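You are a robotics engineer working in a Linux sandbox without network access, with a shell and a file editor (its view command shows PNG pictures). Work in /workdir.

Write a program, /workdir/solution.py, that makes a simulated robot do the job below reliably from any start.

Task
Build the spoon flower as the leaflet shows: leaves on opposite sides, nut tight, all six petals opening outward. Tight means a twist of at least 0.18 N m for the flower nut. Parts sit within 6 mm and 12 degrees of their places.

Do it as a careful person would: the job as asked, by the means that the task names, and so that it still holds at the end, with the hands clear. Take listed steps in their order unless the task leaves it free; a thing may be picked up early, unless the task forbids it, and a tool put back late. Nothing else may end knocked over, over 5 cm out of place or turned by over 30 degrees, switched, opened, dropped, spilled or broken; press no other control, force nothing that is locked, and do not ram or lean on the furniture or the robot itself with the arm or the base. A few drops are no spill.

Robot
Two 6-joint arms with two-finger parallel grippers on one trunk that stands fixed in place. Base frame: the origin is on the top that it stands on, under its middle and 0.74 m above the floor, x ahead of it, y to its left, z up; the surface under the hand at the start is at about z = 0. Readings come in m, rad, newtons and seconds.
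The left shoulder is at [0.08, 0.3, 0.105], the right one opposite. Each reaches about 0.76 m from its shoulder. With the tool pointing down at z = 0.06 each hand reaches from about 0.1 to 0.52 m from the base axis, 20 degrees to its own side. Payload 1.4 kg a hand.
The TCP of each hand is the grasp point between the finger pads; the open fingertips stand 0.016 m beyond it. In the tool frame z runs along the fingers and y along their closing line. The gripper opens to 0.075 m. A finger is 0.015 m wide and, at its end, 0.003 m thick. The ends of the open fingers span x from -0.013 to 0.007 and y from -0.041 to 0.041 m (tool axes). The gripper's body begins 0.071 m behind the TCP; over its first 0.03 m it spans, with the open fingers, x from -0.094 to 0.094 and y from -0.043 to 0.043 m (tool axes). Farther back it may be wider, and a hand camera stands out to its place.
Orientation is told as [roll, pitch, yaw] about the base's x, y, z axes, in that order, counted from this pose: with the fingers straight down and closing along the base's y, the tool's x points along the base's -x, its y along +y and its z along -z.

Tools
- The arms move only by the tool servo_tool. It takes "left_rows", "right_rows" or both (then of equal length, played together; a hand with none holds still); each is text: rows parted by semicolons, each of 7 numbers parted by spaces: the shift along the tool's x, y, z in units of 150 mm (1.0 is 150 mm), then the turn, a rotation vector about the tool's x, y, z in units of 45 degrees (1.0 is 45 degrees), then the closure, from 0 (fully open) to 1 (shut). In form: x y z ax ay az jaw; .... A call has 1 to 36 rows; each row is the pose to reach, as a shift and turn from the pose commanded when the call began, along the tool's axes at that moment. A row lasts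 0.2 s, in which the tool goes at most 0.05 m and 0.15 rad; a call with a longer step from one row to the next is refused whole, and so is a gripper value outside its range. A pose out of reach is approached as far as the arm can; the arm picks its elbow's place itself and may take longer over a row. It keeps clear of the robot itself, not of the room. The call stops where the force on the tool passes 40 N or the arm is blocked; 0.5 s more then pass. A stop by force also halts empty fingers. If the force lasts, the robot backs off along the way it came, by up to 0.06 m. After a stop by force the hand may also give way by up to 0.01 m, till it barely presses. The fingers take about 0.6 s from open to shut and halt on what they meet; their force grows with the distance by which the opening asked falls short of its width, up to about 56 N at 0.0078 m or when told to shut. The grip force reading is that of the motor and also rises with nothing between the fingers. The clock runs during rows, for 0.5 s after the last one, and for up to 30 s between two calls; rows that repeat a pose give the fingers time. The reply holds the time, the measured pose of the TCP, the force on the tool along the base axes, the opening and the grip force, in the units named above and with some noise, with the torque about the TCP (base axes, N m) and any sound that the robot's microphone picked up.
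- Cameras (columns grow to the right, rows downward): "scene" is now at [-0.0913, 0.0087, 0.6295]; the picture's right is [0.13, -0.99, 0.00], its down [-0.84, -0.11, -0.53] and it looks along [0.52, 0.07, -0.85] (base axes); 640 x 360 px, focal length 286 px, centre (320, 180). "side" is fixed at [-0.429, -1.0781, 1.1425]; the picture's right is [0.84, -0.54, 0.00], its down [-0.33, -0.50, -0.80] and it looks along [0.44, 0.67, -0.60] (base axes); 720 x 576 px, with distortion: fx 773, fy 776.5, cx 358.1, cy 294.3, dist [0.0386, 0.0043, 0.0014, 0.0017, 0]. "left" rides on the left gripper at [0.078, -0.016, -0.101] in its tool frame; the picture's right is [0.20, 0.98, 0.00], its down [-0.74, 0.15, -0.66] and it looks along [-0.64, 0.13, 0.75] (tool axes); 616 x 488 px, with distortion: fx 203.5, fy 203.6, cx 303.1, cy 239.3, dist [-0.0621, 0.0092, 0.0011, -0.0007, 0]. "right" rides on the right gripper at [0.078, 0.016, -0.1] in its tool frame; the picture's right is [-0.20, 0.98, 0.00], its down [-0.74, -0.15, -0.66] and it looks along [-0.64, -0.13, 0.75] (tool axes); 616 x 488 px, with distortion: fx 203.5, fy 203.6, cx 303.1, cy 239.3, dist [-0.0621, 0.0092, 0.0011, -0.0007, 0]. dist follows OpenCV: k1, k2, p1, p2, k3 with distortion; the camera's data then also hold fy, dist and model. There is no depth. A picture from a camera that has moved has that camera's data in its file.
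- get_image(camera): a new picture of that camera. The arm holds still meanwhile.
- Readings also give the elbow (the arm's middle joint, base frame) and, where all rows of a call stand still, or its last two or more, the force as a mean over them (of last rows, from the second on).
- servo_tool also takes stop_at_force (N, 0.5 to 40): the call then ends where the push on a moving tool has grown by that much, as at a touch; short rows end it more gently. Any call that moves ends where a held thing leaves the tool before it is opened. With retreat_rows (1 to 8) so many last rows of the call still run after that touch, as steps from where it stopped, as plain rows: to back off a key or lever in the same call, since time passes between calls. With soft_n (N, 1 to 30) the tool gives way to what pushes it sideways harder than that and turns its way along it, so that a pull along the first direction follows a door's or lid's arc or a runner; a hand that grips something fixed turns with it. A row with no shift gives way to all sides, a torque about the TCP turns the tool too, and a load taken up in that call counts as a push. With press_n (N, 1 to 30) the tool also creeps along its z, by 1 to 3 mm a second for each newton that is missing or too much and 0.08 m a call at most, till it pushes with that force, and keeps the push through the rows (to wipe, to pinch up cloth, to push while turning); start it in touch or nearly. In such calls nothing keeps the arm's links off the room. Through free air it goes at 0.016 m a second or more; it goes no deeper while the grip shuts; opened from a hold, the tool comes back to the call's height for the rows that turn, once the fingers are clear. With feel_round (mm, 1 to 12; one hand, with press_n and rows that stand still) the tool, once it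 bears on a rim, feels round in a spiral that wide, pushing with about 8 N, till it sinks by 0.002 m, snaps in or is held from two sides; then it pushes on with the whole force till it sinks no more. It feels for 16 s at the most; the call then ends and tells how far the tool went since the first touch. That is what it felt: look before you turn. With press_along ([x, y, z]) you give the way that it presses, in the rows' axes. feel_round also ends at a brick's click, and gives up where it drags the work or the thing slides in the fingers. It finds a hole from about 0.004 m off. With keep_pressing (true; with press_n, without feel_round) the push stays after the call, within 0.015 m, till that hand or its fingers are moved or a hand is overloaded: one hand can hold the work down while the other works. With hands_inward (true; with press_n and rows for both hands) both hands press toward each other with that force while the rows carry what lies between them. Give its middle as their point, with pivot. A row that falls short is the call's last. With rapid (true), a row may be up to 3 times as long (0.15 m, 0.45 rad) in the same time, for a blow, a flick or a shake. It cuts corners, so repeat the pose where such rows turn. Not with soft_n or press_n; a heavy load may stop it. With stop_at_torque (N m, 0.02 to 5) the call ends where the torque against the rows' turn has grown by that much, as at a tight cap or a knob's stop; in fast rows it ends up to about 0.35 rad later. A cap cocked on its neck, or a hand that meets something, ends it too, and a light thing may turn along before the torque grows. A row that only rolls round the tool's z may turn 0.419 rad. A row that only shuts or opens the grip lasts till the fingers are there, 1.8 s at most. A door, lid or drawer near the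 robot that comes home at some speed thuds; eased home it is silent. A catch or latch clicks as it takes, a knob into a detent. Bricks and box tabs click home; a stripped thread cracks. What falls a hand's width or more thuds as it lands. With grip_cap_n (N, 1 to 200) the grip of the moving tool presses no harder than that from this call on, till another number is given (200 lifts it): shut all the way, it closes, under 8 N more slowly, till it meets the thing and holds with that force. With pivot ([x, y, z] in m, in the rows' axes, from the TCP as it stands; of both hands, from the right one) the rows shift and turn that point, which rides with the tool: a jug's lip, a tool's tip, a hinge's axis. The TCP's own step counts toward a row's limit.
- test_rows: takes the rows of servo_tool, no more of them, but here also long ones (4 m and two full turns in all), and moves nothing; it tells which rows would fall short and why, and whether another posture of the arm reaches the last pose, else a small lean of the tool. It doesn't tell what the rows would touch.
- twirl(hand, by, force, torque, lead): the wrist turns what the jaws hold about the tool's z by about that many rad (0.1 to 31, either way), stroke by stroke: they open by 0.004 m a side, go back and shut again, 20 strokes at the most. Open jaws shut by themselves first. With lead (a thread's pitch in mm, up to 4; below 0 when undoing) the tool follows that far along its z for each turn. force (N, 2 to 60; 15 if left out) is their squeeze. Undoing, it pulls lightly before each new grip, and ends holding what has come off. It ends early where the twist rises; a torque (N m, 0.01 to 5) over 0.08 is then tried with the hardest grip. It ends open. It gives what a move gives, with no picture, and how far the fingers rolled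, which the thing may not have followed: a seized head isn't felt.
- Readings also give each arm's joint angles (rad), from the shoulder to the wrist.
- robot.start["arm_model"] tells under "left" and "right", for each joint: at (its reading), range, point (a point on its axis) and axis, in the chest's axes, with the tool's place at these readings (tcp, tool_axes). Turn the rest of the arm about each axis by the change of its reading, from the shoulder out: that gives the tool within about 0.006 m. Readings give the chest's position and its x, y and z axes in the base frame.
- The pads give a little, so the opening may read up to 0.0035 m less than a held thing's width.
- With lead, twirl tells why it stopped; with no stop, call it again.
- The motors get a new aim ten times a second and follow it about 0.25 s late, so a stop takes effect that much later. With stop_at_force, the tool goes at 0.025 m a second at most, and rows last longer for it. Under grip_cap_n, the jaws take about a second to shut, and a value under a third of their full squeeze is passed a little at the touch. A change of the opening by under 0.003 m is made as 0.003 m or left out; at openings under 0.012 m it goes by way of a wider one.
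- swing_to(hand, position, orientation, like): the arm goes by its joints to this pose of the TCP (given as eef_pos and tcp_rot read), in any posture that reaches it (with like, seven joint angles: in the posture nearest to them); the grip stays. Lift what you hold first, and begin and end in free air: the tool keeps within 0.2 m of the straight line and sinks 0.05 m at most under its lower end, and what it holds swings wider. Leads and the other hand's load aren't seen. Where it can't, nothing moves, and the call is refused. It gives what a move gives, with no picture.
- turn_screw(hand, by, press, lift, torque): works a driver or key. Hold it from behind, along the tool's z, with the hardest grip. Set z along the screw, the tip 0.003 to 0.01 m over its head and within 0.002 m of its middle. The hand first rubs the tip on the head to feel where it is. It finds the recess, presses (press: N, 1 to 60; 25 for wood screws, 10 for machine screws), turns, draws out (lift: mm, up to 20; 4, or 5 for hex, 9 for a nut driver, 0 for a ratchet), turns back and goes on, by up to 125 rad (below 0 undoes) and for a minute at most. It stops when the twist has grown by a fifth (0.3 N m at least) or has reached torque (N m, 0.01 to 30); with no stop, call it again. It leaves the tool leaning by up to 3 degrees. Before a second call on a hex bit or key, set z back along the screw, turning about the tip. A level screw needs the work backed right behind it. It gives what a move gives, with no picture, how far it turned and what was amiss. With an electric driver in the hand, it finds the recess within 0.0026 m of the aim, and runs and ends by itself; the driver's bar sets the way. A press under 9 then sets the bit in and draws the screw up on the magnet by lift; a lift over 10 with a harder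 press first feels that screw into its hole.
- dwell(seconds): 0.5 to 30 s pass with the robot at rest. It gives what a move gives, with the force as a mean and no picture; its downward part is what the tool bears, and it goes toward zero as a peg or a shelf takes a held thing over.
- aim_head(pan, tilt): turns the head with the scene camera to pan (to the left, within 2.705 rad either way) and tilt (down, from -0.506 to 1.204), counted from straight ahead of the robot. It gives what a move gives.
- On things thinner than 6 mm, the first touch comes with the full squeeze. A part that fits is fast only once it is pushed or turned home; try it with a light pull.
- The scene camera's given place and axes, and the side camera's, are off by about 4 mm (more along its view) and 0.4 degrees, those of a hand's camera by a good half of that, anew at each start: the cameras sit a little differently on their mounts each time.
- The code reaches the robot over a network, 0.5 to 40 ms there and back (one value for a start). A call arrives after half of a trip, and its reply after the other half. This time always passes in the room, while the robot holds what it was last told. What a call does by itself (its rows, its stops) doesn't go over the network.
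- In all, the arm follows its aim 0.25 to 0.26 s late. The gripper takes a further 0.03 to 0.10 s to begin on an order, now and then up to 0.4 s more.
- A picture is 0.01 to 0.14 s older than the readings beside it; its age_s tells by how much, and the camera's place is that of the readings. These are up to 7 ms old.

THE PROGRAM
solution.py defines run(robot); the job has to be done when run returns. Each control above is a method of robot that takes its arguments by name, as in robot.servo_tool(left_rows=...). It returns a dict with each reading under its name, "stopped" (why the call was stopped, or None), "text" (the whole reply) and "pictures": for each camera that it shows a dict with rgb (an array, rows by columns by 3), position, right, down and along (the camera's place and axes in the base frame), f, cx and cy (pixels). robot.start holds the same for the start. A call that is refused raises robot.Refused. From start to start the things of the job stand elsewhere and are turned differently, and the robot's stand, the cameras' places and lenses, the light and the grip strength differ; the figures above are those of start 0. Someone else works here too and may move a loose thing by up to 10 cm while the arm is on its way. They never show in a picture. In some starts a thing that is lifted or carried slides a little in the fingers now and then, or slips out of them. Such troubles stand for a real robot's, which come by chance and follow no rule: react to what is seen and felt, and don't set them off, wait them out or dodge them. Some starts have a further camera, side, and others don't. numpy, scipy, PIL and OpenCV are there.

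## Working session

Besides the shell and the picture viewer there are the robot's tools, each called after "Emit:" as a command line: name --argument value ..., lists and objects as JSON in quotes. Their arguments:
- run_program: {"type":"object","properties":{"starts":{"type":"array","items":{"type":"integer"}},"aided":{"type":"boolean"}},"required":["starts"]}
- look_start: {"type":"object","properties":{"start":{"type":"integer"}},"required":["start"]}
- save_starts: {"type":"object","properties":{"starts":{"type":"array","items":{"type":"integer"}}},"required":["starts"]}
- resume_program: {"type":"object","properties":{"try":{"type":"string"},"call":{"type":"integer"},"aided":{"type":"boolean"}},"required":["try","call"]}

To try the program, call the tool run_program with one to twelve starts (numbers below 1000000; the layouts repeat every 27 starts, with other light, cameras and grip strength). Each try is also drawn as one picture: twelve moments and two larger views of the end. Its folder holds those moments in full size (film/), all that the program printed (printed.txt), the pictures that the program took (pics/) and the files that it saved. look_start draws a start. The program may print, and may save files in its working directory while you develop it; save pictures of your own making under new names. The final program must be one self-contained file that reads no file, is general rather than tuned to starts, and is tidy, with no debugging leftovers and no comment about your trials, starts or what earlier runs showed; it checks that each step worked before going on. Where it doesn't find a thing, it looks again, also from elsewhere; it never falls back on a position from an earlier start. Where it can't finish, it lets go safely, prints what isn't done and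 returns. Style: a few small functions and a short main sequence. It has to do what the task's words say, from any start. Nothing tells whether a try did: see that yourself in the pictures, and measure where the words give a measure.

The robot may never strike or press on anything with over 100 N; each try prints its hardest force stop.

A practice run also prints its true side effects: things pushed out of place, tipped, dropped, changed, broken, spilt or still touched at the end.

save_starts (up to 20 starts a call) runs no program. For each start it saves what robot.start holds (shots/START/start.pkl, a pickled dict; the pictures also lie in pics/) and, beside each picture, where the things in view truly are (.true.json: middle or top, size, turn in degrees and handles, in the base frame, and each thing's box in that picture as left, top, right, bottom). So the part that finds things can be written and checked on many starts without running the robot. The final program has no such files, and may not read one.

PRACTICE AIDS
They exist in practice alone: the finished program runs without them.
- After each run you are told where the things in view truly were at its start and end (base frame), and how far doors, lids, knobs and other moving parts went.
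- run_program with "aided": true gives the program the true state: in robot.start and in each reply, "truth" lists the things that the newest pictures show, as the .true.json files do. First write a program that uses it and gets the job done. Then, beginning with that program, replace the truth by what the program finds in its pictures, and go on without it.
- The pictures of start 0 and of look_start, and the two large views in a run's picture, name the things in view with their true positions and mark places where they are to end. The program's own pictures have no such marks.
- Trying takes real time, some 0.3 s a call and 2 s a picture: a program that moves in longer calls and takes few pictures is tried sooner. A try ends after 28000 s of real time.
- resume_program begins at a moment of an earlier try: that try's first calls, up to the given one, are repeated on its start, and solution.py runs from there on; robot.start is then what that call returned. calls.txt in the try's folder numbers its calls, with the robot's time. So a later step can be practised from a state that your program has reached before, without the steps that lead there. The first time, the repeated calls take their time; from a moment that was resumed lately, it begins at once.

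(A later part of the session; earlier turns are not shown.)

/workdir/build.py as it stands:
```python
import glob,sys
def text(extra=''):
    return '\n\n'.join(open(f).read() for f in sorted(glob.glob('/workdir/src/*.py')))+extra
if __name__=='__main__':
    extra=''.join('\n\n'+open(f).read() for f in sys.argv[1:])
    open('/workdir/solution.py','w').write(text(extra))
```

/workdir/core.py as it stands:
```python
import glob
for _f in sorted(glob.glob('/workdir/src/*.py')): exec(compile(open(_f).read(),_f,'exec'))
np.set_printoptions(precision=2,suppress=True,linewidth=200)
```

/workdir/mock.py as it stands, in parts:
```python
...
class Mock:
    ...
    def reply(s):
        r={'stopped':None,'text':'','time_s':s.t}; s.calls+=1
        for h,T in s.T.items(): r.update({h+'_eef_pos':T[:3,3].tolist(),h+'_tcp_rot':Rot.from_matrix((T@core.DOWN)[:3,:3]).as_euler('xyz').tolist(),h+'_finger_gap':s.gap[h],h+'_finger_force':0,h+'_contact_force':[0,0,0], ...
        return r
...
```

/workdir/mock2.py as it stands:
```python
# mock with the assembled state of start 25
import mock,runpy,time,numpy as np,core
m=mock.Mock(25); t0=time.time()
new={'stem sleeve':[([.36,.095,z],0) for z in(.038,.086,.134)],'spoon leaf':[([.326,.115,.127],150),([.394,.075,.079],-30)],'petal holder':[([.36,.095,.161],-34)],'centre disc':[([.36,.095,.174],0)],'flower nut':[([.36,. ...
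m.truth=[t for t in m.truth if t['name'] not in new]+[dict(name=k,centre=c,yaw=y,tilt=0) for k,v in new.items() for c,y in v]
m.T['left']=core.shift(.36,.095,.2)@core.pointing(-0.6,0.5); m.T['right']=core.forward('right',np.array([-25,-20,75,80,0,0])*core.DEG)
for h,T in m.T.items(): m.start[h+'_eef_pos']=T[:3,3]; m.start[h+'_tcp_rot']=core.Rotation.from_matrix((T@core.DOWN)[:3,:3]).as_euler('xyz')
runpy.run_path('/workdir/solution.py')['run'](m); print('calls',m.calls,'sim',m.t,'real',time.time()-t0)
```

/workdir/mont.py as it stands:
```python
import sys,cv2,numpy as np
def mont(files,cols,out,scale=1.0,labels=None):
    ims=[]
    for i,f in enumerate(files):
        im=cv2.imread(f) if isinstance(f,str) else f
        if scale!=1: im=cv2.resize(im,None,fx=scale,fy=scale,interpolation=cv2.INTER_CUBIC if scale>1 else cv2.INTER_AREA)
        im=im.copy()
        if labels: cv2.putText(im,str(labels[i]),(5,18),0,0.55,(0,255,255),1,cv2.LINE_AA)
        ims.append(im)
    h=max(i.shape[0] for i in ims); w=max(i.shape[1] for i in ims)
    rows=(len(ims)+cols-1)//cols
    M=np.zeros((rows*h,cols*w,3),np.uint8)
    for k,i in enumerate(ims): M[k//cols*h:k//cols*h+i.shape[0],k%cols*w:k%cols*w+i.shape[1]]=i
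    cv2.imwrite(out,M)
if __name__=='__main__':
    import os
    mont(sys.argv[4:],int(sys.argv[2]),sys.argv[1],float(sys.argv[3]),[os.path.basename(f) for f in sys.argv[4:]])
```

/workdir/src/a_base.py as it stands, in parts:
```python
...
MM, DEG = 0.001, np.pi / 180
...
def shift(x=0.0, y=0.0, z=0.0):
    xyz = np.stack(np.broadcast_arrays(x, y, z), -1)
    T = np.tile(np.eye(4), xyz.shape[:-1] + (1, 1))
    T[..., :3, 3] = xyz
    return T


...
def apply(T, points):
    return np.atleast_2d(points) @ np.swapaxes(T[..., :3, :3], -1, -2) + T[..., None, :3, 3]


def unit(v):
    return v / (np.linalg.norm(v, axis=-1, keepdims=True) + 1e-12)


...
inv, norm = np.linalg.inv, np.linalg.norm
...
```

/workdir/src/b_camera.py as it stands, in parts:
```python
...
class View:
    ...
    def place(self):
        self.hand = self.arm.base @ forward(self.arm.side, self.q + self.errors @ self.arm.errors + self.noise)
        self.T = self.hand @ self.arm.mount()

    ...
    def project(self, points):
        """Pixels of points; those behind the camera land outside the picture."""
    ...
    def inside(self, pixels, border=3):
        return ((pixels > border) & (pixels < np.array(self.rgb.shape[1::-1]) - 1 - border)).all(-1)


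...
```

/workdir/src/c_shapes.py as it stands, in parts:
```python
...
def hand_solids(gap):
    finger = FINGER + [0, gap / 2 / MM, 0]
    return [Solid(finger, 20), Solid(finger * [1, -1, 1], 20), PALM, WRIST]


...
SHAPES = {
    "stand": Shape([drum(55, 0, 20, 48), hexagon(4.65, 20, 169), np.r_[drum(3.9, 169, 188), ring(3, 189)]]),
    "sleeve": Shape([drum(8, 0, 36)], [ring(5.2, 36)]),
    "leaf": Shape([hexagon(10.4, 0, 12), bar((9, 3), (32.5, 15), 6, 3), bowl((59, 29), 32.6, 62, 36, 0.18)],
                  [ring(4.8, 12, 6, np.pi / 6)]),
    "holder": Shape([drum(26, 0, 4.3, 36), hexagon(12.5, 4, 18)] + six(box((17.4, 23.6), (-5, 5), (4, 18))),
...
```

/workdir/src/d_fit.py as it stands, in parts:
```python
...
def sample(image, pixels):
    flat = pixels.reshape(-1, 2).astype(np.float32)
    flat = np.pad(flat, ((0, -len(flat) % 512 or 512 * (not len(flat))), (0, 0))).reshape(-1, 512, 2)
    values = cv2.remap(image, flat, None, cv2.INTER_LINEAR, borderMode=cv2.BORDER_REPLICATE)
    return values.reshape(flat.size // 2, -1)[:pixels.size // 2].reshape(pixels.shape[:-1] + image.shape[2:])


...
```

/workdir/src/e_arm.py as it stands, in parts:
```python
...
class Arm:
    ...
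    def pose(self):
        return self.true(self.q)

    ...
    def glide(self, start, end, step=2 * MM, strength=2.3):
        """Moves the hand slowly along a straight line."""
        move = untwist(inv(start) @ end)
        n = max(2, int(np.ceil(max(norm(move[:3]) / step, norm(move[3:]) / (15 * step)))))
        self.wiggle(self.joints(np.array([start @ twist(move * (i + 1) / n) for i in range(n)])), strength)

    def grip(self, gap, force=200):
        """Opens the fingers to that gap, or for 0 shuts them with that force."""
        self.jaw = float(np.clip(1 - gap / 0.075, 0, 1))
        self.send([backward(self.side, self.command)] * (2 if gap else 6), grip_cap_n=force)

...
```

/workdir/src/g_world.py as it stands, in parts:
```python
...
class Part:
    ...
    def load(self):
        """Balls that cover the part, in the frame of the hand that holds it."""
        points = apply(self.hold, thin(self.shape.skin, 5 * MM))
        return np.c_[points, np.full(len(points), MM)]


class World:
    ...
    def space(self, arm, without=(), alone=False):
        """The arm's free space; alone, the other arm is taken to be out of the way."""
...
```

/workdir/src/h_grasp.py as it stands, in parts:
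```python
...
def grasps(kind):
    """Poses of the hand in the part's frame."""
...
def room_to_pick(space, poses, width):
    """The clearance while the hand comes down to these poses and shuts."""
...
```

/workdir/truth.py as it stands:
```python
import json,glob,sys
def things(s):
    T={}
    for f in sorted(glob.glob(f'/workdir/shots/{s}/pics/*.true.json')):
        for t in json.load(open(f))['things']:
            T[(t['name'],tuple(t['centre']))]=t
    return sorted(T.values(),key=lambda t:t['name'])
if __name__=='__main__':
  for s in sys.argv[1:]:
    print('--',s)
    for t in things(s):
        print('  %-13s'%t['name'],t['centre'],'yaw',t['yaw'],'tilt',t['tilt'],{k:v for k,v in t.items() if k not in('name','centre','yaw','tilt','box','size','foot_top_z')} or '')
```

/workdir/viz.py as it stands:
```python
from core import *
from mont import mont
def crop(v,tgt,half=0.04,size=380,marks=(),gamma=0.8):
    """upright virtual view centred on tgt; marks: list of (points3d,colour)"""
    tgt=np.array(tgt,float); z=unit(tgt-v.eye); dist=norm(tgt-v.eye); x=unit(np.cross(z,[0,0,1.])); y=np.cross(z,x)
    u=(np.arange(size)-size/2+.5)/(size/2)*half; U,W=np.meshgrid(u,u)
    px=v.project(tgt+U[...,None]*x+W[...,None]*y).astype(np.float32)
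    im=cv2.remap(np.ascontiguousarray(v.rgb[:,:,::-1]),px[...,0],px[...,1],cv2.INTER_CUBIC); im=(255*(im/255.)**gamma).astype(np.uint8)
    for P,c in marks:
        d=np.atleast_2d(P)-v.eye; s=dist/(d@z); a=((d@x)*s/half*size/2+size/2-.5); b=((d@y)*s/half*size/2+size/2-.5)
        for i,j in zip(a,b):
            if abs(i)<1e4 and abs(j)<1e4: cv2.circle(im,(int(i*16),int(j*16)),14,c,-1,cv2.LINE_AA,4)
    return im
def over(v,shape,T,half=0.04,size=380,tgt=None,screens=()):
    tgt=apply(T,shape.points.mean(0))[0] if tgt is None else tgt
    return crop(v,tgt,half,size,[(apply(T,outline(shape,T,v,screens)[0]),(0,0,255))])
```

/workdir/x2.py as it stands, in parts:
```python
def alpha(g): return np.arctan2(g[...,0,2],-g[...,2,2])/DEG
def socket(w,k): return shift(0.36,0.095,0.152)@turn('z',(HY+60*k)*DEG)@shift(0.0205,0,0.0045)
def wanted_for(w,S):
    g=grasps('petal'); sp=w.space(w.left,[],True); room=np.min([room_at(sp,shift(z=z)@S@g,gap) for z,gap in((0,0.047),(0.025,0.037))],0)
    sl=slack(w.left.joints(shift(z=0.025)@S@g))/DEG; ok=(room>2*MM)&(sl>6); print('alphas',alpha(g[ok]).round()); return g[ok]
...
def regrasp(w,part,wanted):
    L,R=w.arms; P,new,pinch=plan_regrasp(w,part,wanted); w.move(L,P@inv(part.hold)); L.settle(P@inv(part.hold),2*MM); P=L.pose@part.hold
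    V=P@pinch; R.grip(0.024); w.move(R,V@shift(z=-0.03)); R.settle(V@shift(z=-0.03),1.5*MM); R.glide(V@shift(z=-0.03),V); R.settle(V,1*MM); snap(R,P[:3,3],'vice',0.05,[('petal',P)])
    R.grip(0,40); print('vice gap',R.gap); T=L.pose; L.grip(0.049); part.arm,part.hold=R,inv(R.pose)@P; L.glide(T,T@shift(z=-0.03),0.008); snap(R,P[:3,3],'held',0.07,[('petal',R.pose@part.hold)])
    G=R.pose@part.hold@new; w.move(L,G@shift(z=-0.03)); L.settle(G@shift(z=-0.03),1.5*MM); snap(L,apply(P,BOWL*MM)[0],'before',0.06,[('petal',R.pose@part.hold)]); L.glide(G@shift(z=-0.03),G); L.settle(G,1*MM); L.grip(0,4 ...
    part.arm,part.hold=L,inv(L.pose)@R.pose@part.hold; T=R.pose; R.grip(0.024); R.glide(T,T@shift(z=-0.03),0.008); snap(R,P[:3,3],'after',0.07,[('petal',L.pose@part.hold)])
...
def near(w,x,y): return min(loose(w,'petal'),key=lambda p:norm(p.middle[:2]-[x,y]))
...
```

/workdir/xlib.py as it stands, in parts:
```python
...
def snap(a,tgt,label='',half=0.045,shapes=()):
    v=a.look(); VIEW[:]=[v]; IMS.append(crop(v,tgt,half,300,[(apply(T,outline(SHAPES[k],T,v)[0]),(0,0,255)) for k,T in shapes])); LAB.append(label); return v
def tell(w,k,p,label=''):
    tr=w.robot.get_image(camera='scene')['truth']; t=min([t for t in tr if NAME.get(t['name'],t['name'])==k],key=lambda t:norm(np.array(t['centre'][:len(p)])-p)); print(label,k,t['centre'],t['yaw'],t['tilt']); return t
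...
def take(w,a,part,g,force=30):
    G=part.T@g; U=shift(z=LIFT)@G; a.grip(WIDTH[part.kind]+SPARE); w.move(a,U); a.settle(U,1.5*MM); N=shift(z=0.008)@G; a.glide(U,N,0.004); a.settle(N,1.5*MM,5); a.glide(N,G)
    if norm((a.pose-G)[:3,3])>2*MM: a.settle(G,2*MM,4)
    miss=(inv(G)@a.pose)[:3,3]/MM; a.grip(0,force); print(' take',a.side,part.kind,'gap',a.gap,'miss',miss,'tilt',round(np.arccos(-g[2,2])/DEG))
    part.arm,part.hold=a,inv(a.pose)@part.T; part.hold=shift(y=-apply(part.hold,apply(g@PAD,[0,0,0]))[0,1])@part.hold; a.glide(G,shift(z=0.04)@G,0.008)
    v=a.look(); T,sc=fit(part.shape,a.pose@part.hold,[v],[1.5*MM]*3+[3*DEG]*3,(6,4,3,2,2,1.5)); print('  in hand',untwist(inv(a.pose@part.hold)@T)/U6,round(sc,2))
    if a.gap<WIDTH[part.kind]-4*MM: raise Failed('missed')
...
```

View /workdir/v/a.png

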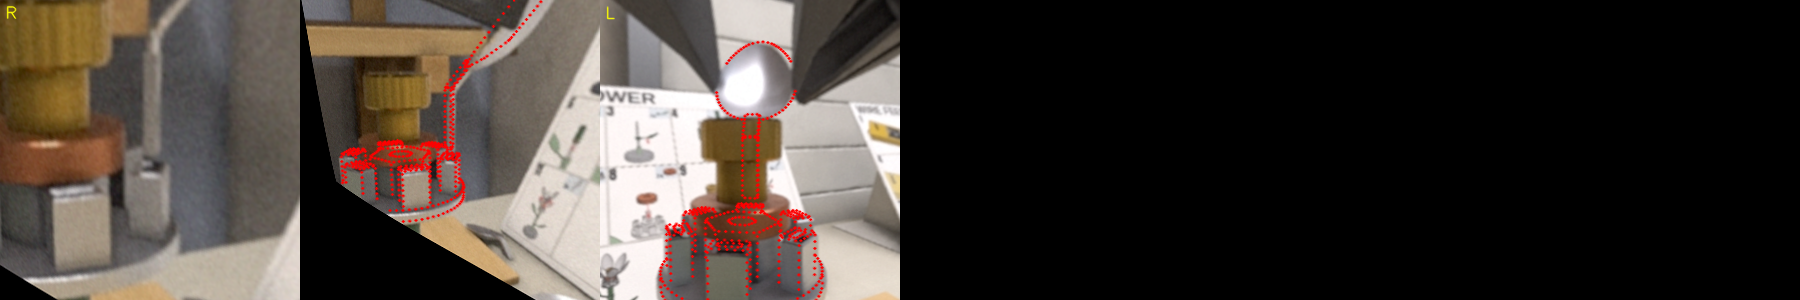

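```bash
cd /workdir; python3 - <<'E'
from core import *
import pickle
from viz import crop
arms,V,X=pickle.load(open('cal25.pkl','rb')) if False else (None,None,None)
E
cat old_views.py | head -30; ls v; sed -n 421,445p runs/034_start25/calls.txt | tr '\n' ';'
```

```text
from core import *
import pickle,kin
class FakeArm:
    def __init__(s,side): s.side=side; s.errors=ERROR_MEAN.copy(); s.play=np.zeros(6); s.gap=0.075; s.q=None; s.base=np.eye(4)
    def mount(s): return MOUNT[s.side]@twist(s.errors[-6:])
def load_old(run,arms):
    L=pickle.load(open(run+'/log.pkl','rb')); V=[]
    for i,(n,k,r) in enumerate(L):
        if n=='get_image':
            if k['camera'] in arms:
                p=dict(r['pictures'][k['camera']],rgb=cv2.imread(f'{run}/im/{i:04d}.png')[:,:,::-1].copy()); v=View(p,arms[k['camera']]); v.i=i; v.k=k; V.append(v)
        else:
            for h,a in arms.items():
                q=kin.canon(h,r[h+'_joint angles']); a.gap=r[h+'_finger_gap']
                if a.q is not None: a.play=np.clip(a.play+(q-a.q)/(0.25*DEG),-1,1)
                a.q=q
    return V
if __name__=='__main__':
    import time
    arms={h:FakeArm(h) for h in('left','right')}
    V=load_old('runs/005_start25',arms)+load_old('runs/006_start25',arms)
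    for sub in(V[0:70:4],V[1:70:4],V[2:70:4],V):
        for a in arms.values(): a.errors=ERROR_MEAN.copy()
        for v in V: v.noise[:]=0; v.place()
        t=time.time(); e,X=calibrate(list(arms.values()),sub); print(len(sub),e,len(X),time.time()-t)
        for a in arms.values(): print(a.side,a.errors[:12]/DEG,a.errors[12],a.errors[13:16]/MM,a.errors[16:]/DEG)
        print('noise',np.std([v.noise for v in sub],0)/DEG)
    pickle.dump((arms,V,X),open('cal25.pkl','wb'))
a.png
b.png
b_left.png
b_right.png
c.png
scenes0.png
scenes1.png
scenes2.png
421 932.8 s swing_to;422 933.6 s swing_to;423 933.6 s get_image;424 936.4 s servo_tool;425 937.6 s servo_tool;426 939.1 s servo_tool;427 941.0 s servo_tool;428 944.0 s servo_tool;429 946.9 s servo_tool;430 949.9 s servo_tool;431 952.8 s servo_tool;432 955.7 s servo_tool;433 958.7 s servo_tool;434 961.2 s servo_tool;435 964.1 s servo_tool;436 967.1 s servo_tool;437 969.2 s servo_tool;438 971.7 s servo_tool;439 971.8 s get_image;440 974.6 s servo_tool;441 975.5 s servo_tool;442 978.5 s servo_tool;443 981.4 s servo_tool;444 984.3 s servo_tool;445 985.5 s servo_tool;
```

```bash
cd /workdir; python3 - <<'E'
import cv2,glob
f=sorted(glob.glob('runs/034_start25/pics/*.png')); print(f)
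im=cv2.imread('shots/25/pics/000_left.png'); print(im.shape)
from core import *
import pickle,sys
import old_views; sys.modules['__main__'].FakeArm=old_views.FakeArm
from viz import crop
arms,V,X=pickle.load(open('cal25.pkl','rb'))
tgt=np.array([0.585,0.1,0.08])
c=[(norm(v.eye-tgt),i) for i,v in enumerate(V) if v.inside(v.project(tgt+np.array([[0,0.13,0],[0,-0.13,0]])),10).all() and unit(tgt-v.eye)[0]>0.6]
c.sort(); print(c[:5])
from mont import mont
mont([crop(V[i],tgt,0.2,900)[250:700] for d,i in c[:2]],1,'v/b.png')
E
```

```text
['runs/034_start25/pics/490_scene.png', 'runs/034_start25/pics/506_left.png', 'runs/034_start25/pics/515_right.png', 'runs/034_start25/pics/516_left.png']
(488, 616, 3)
[(np.float64(0.28121676473096047), 73), (np.float64(0.30824263420033426), 77), (np.float64(0.30897885840696976), 78), (np.float64(0.3152026212282157), 79), (np.float64(0.3285114699390596), 85)]
```

View /workdir/v/b.png

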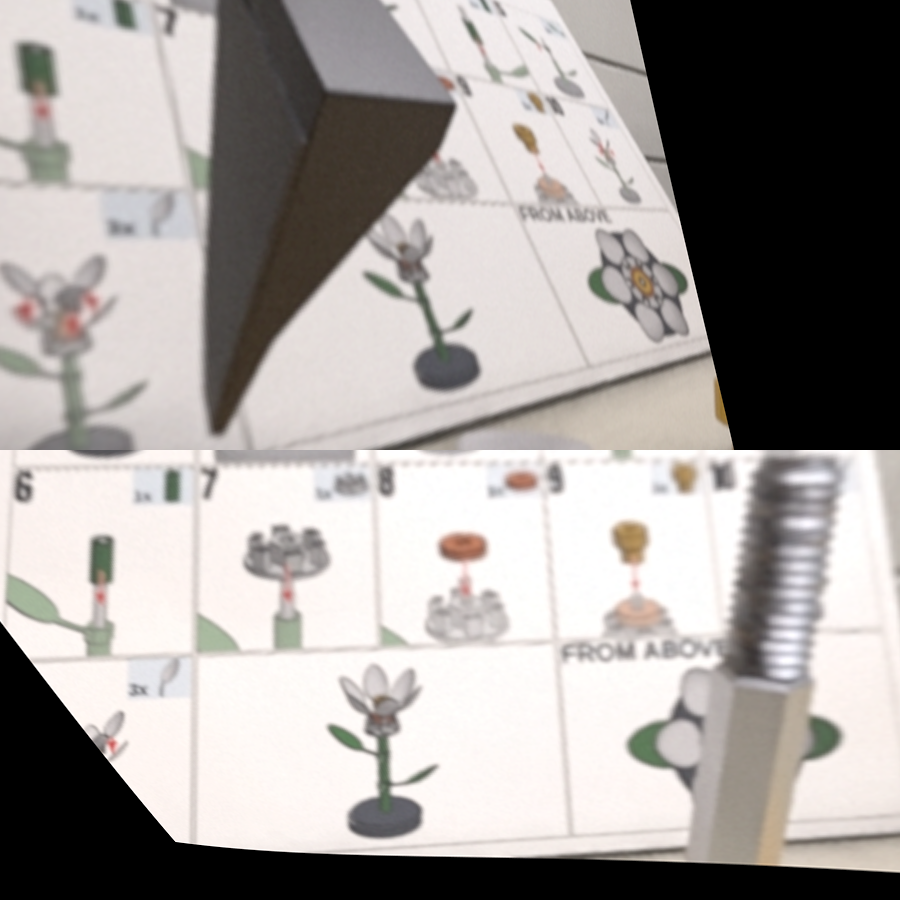

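```bash
cd /workdir; sed -n 445,456p runs/034_start25/calls.txt | tr '\n' ';'; cat > x1.py <<'E'
def main(w,L,R):
    L.jaw=1; R.jaw=0.95; A=L.pose; tip=apply(socket(w,0),[0,0,0.012])[0]; B0=A
    for dz in (0.004,0.008,0.012,0.016,0.02,0.025,0.03):
        B=shift(z=-dz)@A; L.glide(B0,B,0.0015); B0=B; print(dz,(L.pose-A)[:3,3]/MM,L.reply['left_contact_force'],L.reply['text'].split('\n')[-1][:60]); snap(R,tip,str(dz),0.03); tell(w,'petal',tip+[0,0,0.04])
E
python3 build.py xlib.py x2.py x1.py
```

```text
445 985.5 s servo_tool;446 989.5 s servo_tool;447 989.5 s get_image;448 989.5 s get_image;449 992.5 s servo_tool;450 995.6 s servo_tool;451 997.8 s servo_tool;452 1000.7 s servo_tool;453 1003.8 s servo_tool;454 1006.1 s servo_tool;455 1009.0 s servo_tool;456 1012.1 s servo_tool;
```

Emit:
resume_program --try "034_start25" --call 449 --aided true

```text
start 25: the program ran to its end; ended at 1010 s after 24 calls; force stops 0; side effects: sf petal5 is still touched; picture: runs/035_start25/film.png
truly, at the start (base frame, m): stem sleeve middle [0.086, 0.112, 0.018], turned 22.0 degrees; stem sleeve middle [0.141, 0.072, 0.018], turned -142.0 degrees; stem sleeve middle [0.304, -0.023, 0.028], turned 31.0 degrees; spoon leaf middle [0.197, 0.145, 0.012], turned 96.0 degrees; spoon leaf middle [0.434, -0.151, 0.022], turned 9.0 degrees; petal holder middle [0.315, -0.252, 0.009], turned -32.0 degrees; centre disc middle [0.519, -0.215, 0.004], turned -156.0 degrees; spoon petal middle [0.496, 0.159, 0.003], turned -26.0 degrees; spoon petal middle [0.246, 0.361, 0.007], turned 100.0 degrees; spoon petal middle [0.519, 0.287, 0.004], turned 118.0 degrees; spoon petal middle [0.389, 0.23, 0.011], turned 91.0 degrees; spoon petal middle [0.431, 0.383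, 0.003], turned 166.0 degrees; spoon petal middle [0.452, 0.284, 0.013], turned -15.0 degrees; flower nut middle [0.462, 0.095, 0.013], turned -166.0 degrees; spool nut middle [0.38, -0.4, 0.098], turned -90.0 degrees; petal board middle [0.37, 0.28, 0.012], turned -90.0 degrees
truly, at the end (base frame, m): stem sleeve middle [0.359, 0.095, 0.134], turned 146.0 degrees; stem sleeve middle [0.359, 0.095, 0.086], turned -81.0 degrees; stem sleeve middle [0.359, 0.095, 0.038], turned 58.0 degrees; spoon leaf middle [0.327, 0.116, 0.127], turned 147.0 degrees; spoon leaf middle [0.393, 0.075, 0.079], turned -31.0 degrees; petal holder middle [0.36, 0.095, 0.161], turned -33.0 degrees; centre disc middle [0.36, 0.096, 0.174], turned -93.0 degrees; spoon petal middle [0.496, 0.159, 0.003], turned -26.0 degrees; spoon petal middle [0.246, 0.361, 0.007], turned 100.0 degrees; spoon petal middle [0.519, 0.287, 0.004], turned 118.0 degrees; spoon petal middle [0.389, 0.23, 0.011], turned 91.0 degrees; spoon petal middle [0.431, 0.383, 0.003], turned 166.0 degrees; spoon petal middle [0.397, 0.071, 0.193], turned -32.0 degrees; flower nut middle [0.36, 0.095, 0.191], turned -72.0 degrees; flower stand middle [0.36, 0.095, 0.095], turned -90.0 degrees; stem parts board middle [0.363, -0.072, 0.011], turned -92.0 degrees
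15 parts
0.004 [-0.35  0.39 -3.21] [0.2, -0.1, 0.5] head pan, tilt: [0.01, 1.052]
 petal [0.395, 0.073, 0.209] -32.0 1
0.008 [-0.81  0.06 -8.38] [0.6, 0.1, 1.0] head pan, tilt: [0.01, 1.052]
 petal [0.395, 0.072, 0.204] -33.0 1
0.012 [ -0.93  -0.06 -12.67] [0.6, -1.4, 0.9] head pan, tilt: [0.01, 1.052]
 petal [0.395, 0.072, 0.2] -33.0 1
0.016 [ -0.91   0.25 -15.87] [1.9, -0.3, 1.8] head pan, tilt: [0.01, 1.052]
 petal [0.395, 0.072, 0.196] -33.0 1
0.02 [ -0.18  -0.32 -18.39] [0.3, -0.5, 1.8] head pan, tilt: [0.01, 1.052]
 petal [0.395, 0.072, 0.194] -33.0 1
0.025 [  0.6   -1.36 -19.43] [0.7, 0.0, 1.3] head pan, tilt: [0.01, 1.052]
 petal [0.396, 0.072, 0.193] -32.0 3
0.03 [  1.78  -1.74 -20.77] [1.3, -0.9, 1.9] head pan, tilt: [0.01, 1.052]
 petal [0.397, 0.071, 0.193] -32.0 4
```

View /workdir/v/a.png

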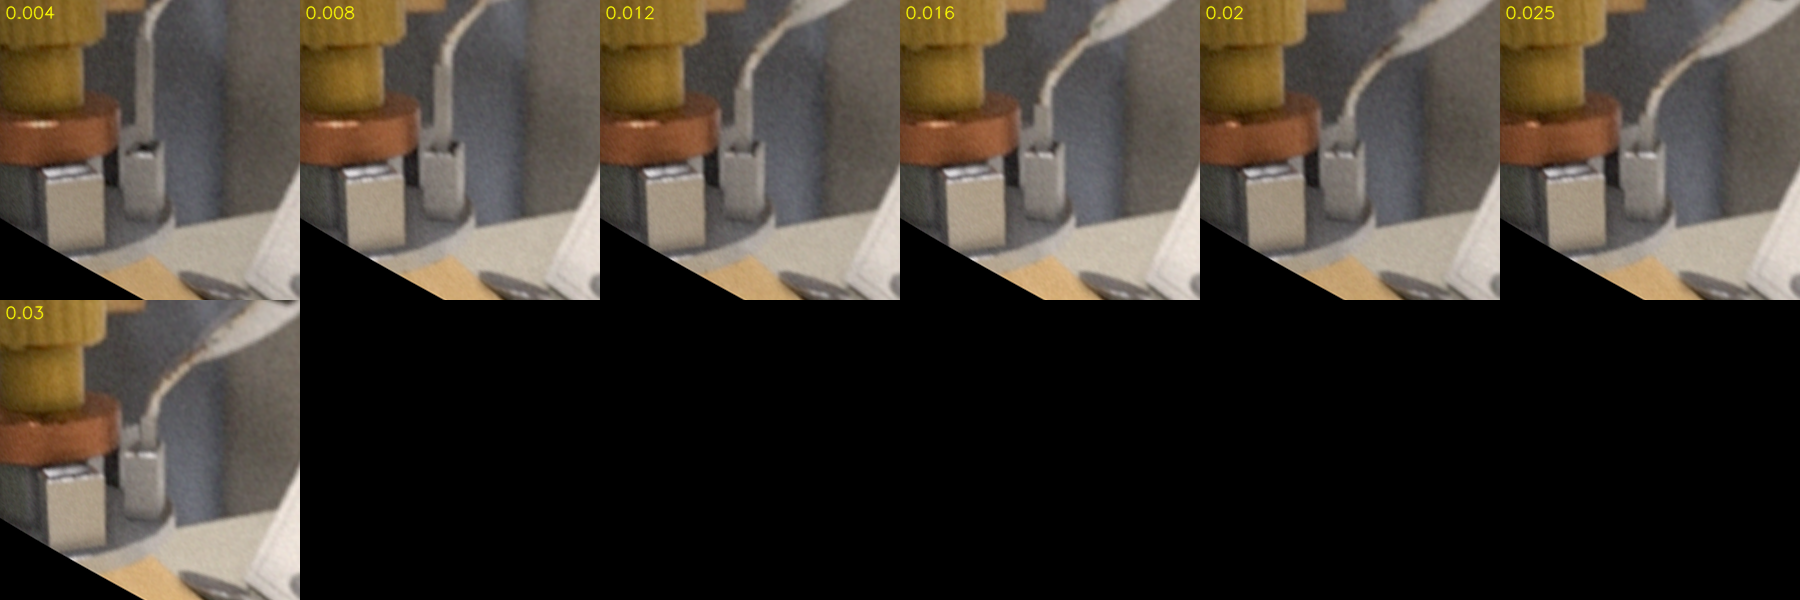

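```bash
cd /workdir
grep -n "" runs/035_start25/calls.txt | tail -24 | cut -d: -f2 | tr '\n' ';'; cat > x1.py <<'E'
def main(w,L,R):
    R.jaw=0.95; L.grip(0.045); T=L.pose; L.glide(T,T@shift(z=-0.04),0.008); tip=apply(socket(w,0),[0,0,0.03])[0]; snap(R,tip,'free',0.06); tell(w,'petal',tip)
    part=near(w,0.431,0.383); g=wanted_for(w,socket(w,3)); sp=w.space(L,[part],True)
    a=grasps('petal'); room=room_to_pick(sp,part.T@a,0.037); take(w,L,part,a[(np.minimum(room,3*MM)/MM-abs(alpha(a)-50)*0.02).argmax()],40); regrasp(w,part,g)
    print('alpha',alpha(inv(part.hold))); P=L.pose@part.hold; t=tell(w,'petal',P[:3,3]); print(apply(P,SHAPES['petal'].middle),Rotation.from_matrix(P[:3,:3]).as_euler('ZYX')/DEG)
    snap(L,P[:3,3],'L',0.07,[('petal',P)])
E
python3 build.py xlib.py x2.py x1.py; timeout 500 python3 mock2.py 2>&1 | grep -v '\^' | tail -3 | cut -c1-250
```

```text
450 993.2 s swing_to;451 994.0 s swing_to;452 994.0 s get_image;453 996.1 s servo_tool;454 996.2 s get_image;455 996.2 s get_image;456 998.4 s servo_tool;457 998.4 s get_image;458 998.4 s get_image;459 1000.6 s servo_tool;460 1000.6 s get_image;461 1000.6 s get_image;462 1002.8 s servo_tool;463 1002.8 s get_image;464 1002.9 s get_image;465 1005.0 s servo_tool;466 1005.0 s get_image;467 1005.1 s get_image;468 1007.4 s servo_tool;469 1007.4 s get_image;470 1007.5 s get_image;471 1009.8 s servo_tool;472 1009.9 s get_image;473 1009.9 s get_image; petal [0.496, 0.159, 0.003] -26.0 58
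[[ 0.4  -0.06  0.29]] [-138.64   54.21   78.01]
calls 32 sim 69.20000000000002 real 1.7331421375274658
```

Emit:
resume_program --try "035_start25" --call 465 --aided true

```text
start 25: the program ran to its end; ended at 1129 s after 58 calls; force stops 0; side effects: sf petal4 is still touched; picture: runs/036_start25/film.png
truly, at the start (base frame, m): stem sleeve middle [0.086, 0.112, 0.018], turned 22.0 degrees; stem sleeve middle [0.141, 0.072, 0.018], turned -142.0 degrees; stem sleeve middle [0.304, -0.023, 0.028], turned 31.0 degrees; spoon leaf middle [0.197, 0.145, 0.012], turned 96.0 degrees; spoon leaf middle [0.434, -0.151, 0.022], turned 9.0 degrees; petal holder middle [0.315, -0.252, 0.009], turned -32.0 degrees; centre disc middle [0.519, -0.215, 0.004], turned -156.0 degrees; spoon petal middle [0.496, 0.159, 0.003], turned -26.0 degrees; spoon petal middle [0.246, 0.361, 0.007], turned 100.0 degrees; spoon petal middle [0.519, 0.287, 0.004], turned 118.0 degrees; spoon petal middle [0.389, 0.23, 0.011], turned 91.0 degrees; spoon petal middle [0.431, 0.383, 0.003], turned 166.0 degrees; spoon petal middle [0.452, 0.284, 0.013], turned -15.0 degrees; flower nut middle [0.462, 0.095, 0.013], turned -166.0 degrees; spool nut middle [0.38, -0.4, 0.098], turned -90.0 degrees; petal board middle [0.37, 0.28, 0.012], turned -90.0 degrees
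truly, at the end (base frame, m): stem sleeve middle [0.359, 0.095, 0.134], turned 146.0 degrees; stem sleeve middle [0.359, 0.095, 0.086], turned -81.0 degrees; stem sleeve middle [0.359, 0.095, 0.038], turned 58.0 degrees; spoon leaf middle [0.327, 0.116, 0.127], turned 147.0 degrees; spoon leaf middle [0.393, 0.075, 0.079], turned -31.0 degrees; petal holder middle [0.36, 0.095, 0.161], turned -34.0 degrees; centre disc middle [0.36, 0.096, 0.174], turned -93.0 degrees; spoon petal middle [0.496, 0.159, 0.003], turned -26.0 degrees; spoon petal middle [0.246, 0.361, 0.007], turned 100.0 degrees; spoon petal middle [0.519, 0.287, 0.004], turned 118.0 degrees; spoon petal middle [0.389, 0.23, 0.011], turned 91.0 degrees; spoon petal middle [0.263, -0.1, 0.192], turned 167.0 degrees; spoon petal middle [0.397, 0.071, 0.193], turned -33.0 degrees; flower nut middle [0.36, 0.095, 0.191], turned -72.0 degrees; stem parts board middle [0.363, -0.072, 0.011], turned -92.0 degrees; flower stand middle [0.36, 0.095, 0.095], turned -90.0 degrees
15 parts
 petal [0.397, 0.071, 0.193] -33.0 4
alphas [ -24.  -28.  -32.  -36.  -40.  -44.  -48.  -52.  -56.  -60.  -64.  -68.  -72.  -76.  -80.  -84.  -88.  -92.  -96. -100.]
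 take left petal gap 0.0347 miss [-0.11 -0.32 -0.22] tilt 40
  in hand [ 0.13 -0.78  0.65 -0.16  0.62 -1.01] 0.57
regrasp 20168 13 [ 0.29 -0.14  0.2 ] 15.25088861364872 0.0514846054897671 0.02932411919960106 0.03226446772959418 [array([-52.82,  21.86,  62.33,  66.23,  24.64,  -7.13]), array([-66.78,  -7.85, 149.98, -61.64, -13.75, -19.98]), array([ -1.13, -38.06, 158.41, -11.05, -62.36, 102.17])]
vice gap 0.0017
gap 0.0347
alpha -31.868524999007384
 petal [0.263, -0.1, 0.192] 167.0 68
[[ 0.26 -0.1   0.19]] [167.83  57.05  47.7 ]
```

View /workdir/v/a.png

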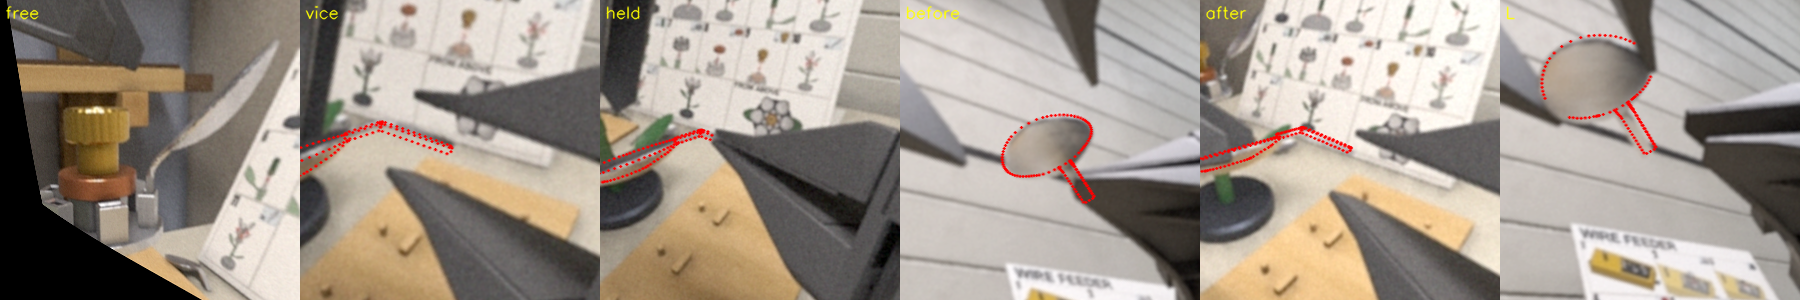

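```bash
cd /workdir
cat t3.py | head -50; cat > t13.py <<'E'
from core import *
import pickle,sys,old_views; sys.modules['__main__'].FakeArm=old_views.FakeArm
from mont import mont
arms,V,X=pickle.load(open('cal25.pkl','rb')); err,W,P=pickle.load(open('err25.pkl','rb'))
for a in arms.values(): a.base=W
for v in V: v.place()
print(np.array([np.r_[v.eye,v.T[2,2]] for v in V[:70:4]]).T)
g=np.mgrid[0.75:-0.12:-0.0015,0.6:-0.65:-0.0015]; G=np.dstack([g[0],g[1],np.full(g[0].shape,0.008)])
S=[]
for v in V[:70:3]:
    px=v.project(G); im=sample(v.rgb.astype(np.float32),px); ok=v.inside(px)&(norm(G-v.eye,axis=-1)<0.6)
    mask=np.full(v.rgb.shape[:2],1,np.float32)
    for s in hand_solids(v.gap): cv2.fillConvexPoly(mask,cv2.convexHull(v.project(apply(v.hand,s.points)).astype(np.int32)),0)
    ok&=sample(cv2.erode(mask,np.ones((15,15))),px)>0.5; im[~ok]=np.nan; S.append(im)
S=np.array(S); M=np.nan_to_num(np.nanmedian(S,0)); D=np.nan_to_num(np.nanmedian(abs(S-M),0))
mont([M[...,::-1].astype(np.uint8),np.clip(D*6,0,255)[...,::-1].astype(np.uint8)],2,'v/b.png')
E
python3 t13.py 2>/dev/null
```

```text
from viz import *
from old_views import FakeArm,load_old
import pickle,os,sys
from truth import things
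SH={'stem sleeve':Shape([drum(8,-18,18)],[ring(5.2,18)]),'centre disc':Shape([drum(15,-4,4)],[ring(5,4)]),'flower nut':Shape([drum(8,-13,0),drum(12.5,0,13)]),'petal holder':Shape([drum(26,-9,-5,36)])}
def coarse(S,c,vs):
    g=np.arange(-14,14.1,1.5)*MM; G=np.stack(np.meshgrid(g,g,g[5:-5]),-1).reshape(-1,3); sc=np.zeros(len(G))
    for v in vs:
        pt,n=outline(S,shift(*c),v)
        if len(pt)<10: continue
        pt,n=pt[::3],n[::3]
        px=v.project(pt+c+G[:,None]); T=tones(v)
        sc+=np.sqrt(norm(sample(T,px+n)-sample(T,px-n),axis=-1)).mean(1)
    return c+G[sc.argmax()]
for s in (25,0):
  arms,V,X=pickle.load(open(f'cal{s}.pkl','rb'))
  for t in things(s):
    if t['name'] not in SH : continue
    c=np.array(t['centre']); S=SH[t['name']]
    for side in arms:
        vs=sorted([v for v in V if v.inside(v.project(c),30) and v.arm.side==side],key=lambda v:norm(v.eye-c))[:14]
        if len(vs)<5: continue
        p=coarse(S,c,vs); T,q=fit(S,shift(*p),vs,[3*MM]*3+[0.01*DEG]*3,(2,2,1.5,1.5))
        print(s,t['name'],c/MM,side,len(vs),(T[:3,3]-c)/MM,q.round(2),round(norm(vs[0].eye-c),2))
[[ 0.39  0.21  0.15  0.17  0.22  0.2   0.36  0.35  0.15  0.13  0.21  0.33  0.27  0.11  0.2   0.3   0.32  0.16]
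 [ 0.33  0.33  0.18  0.24  0.32  0.29  0.28  0.35  0.26  0.2   0.31  0.11 -0.32 -0.06 -0.21 -0.09 -0.05 -0.24]
 [ 0.29  0.28  0.3   0.24  0.27  0.24  0.29  0.24  0.29  0.28  0.3   0.29  0.32  0.27  0.28  0.27  0.29  0.27]
 [-0.24 -0.52 -0.57 -0.06 -0.14 -0.02 -0.37 -0.1  -0.28 -0.3  -0.21 -0.16 -0.36 -0.34 -0.16 -0.21 -0.16 -0.32]]
```

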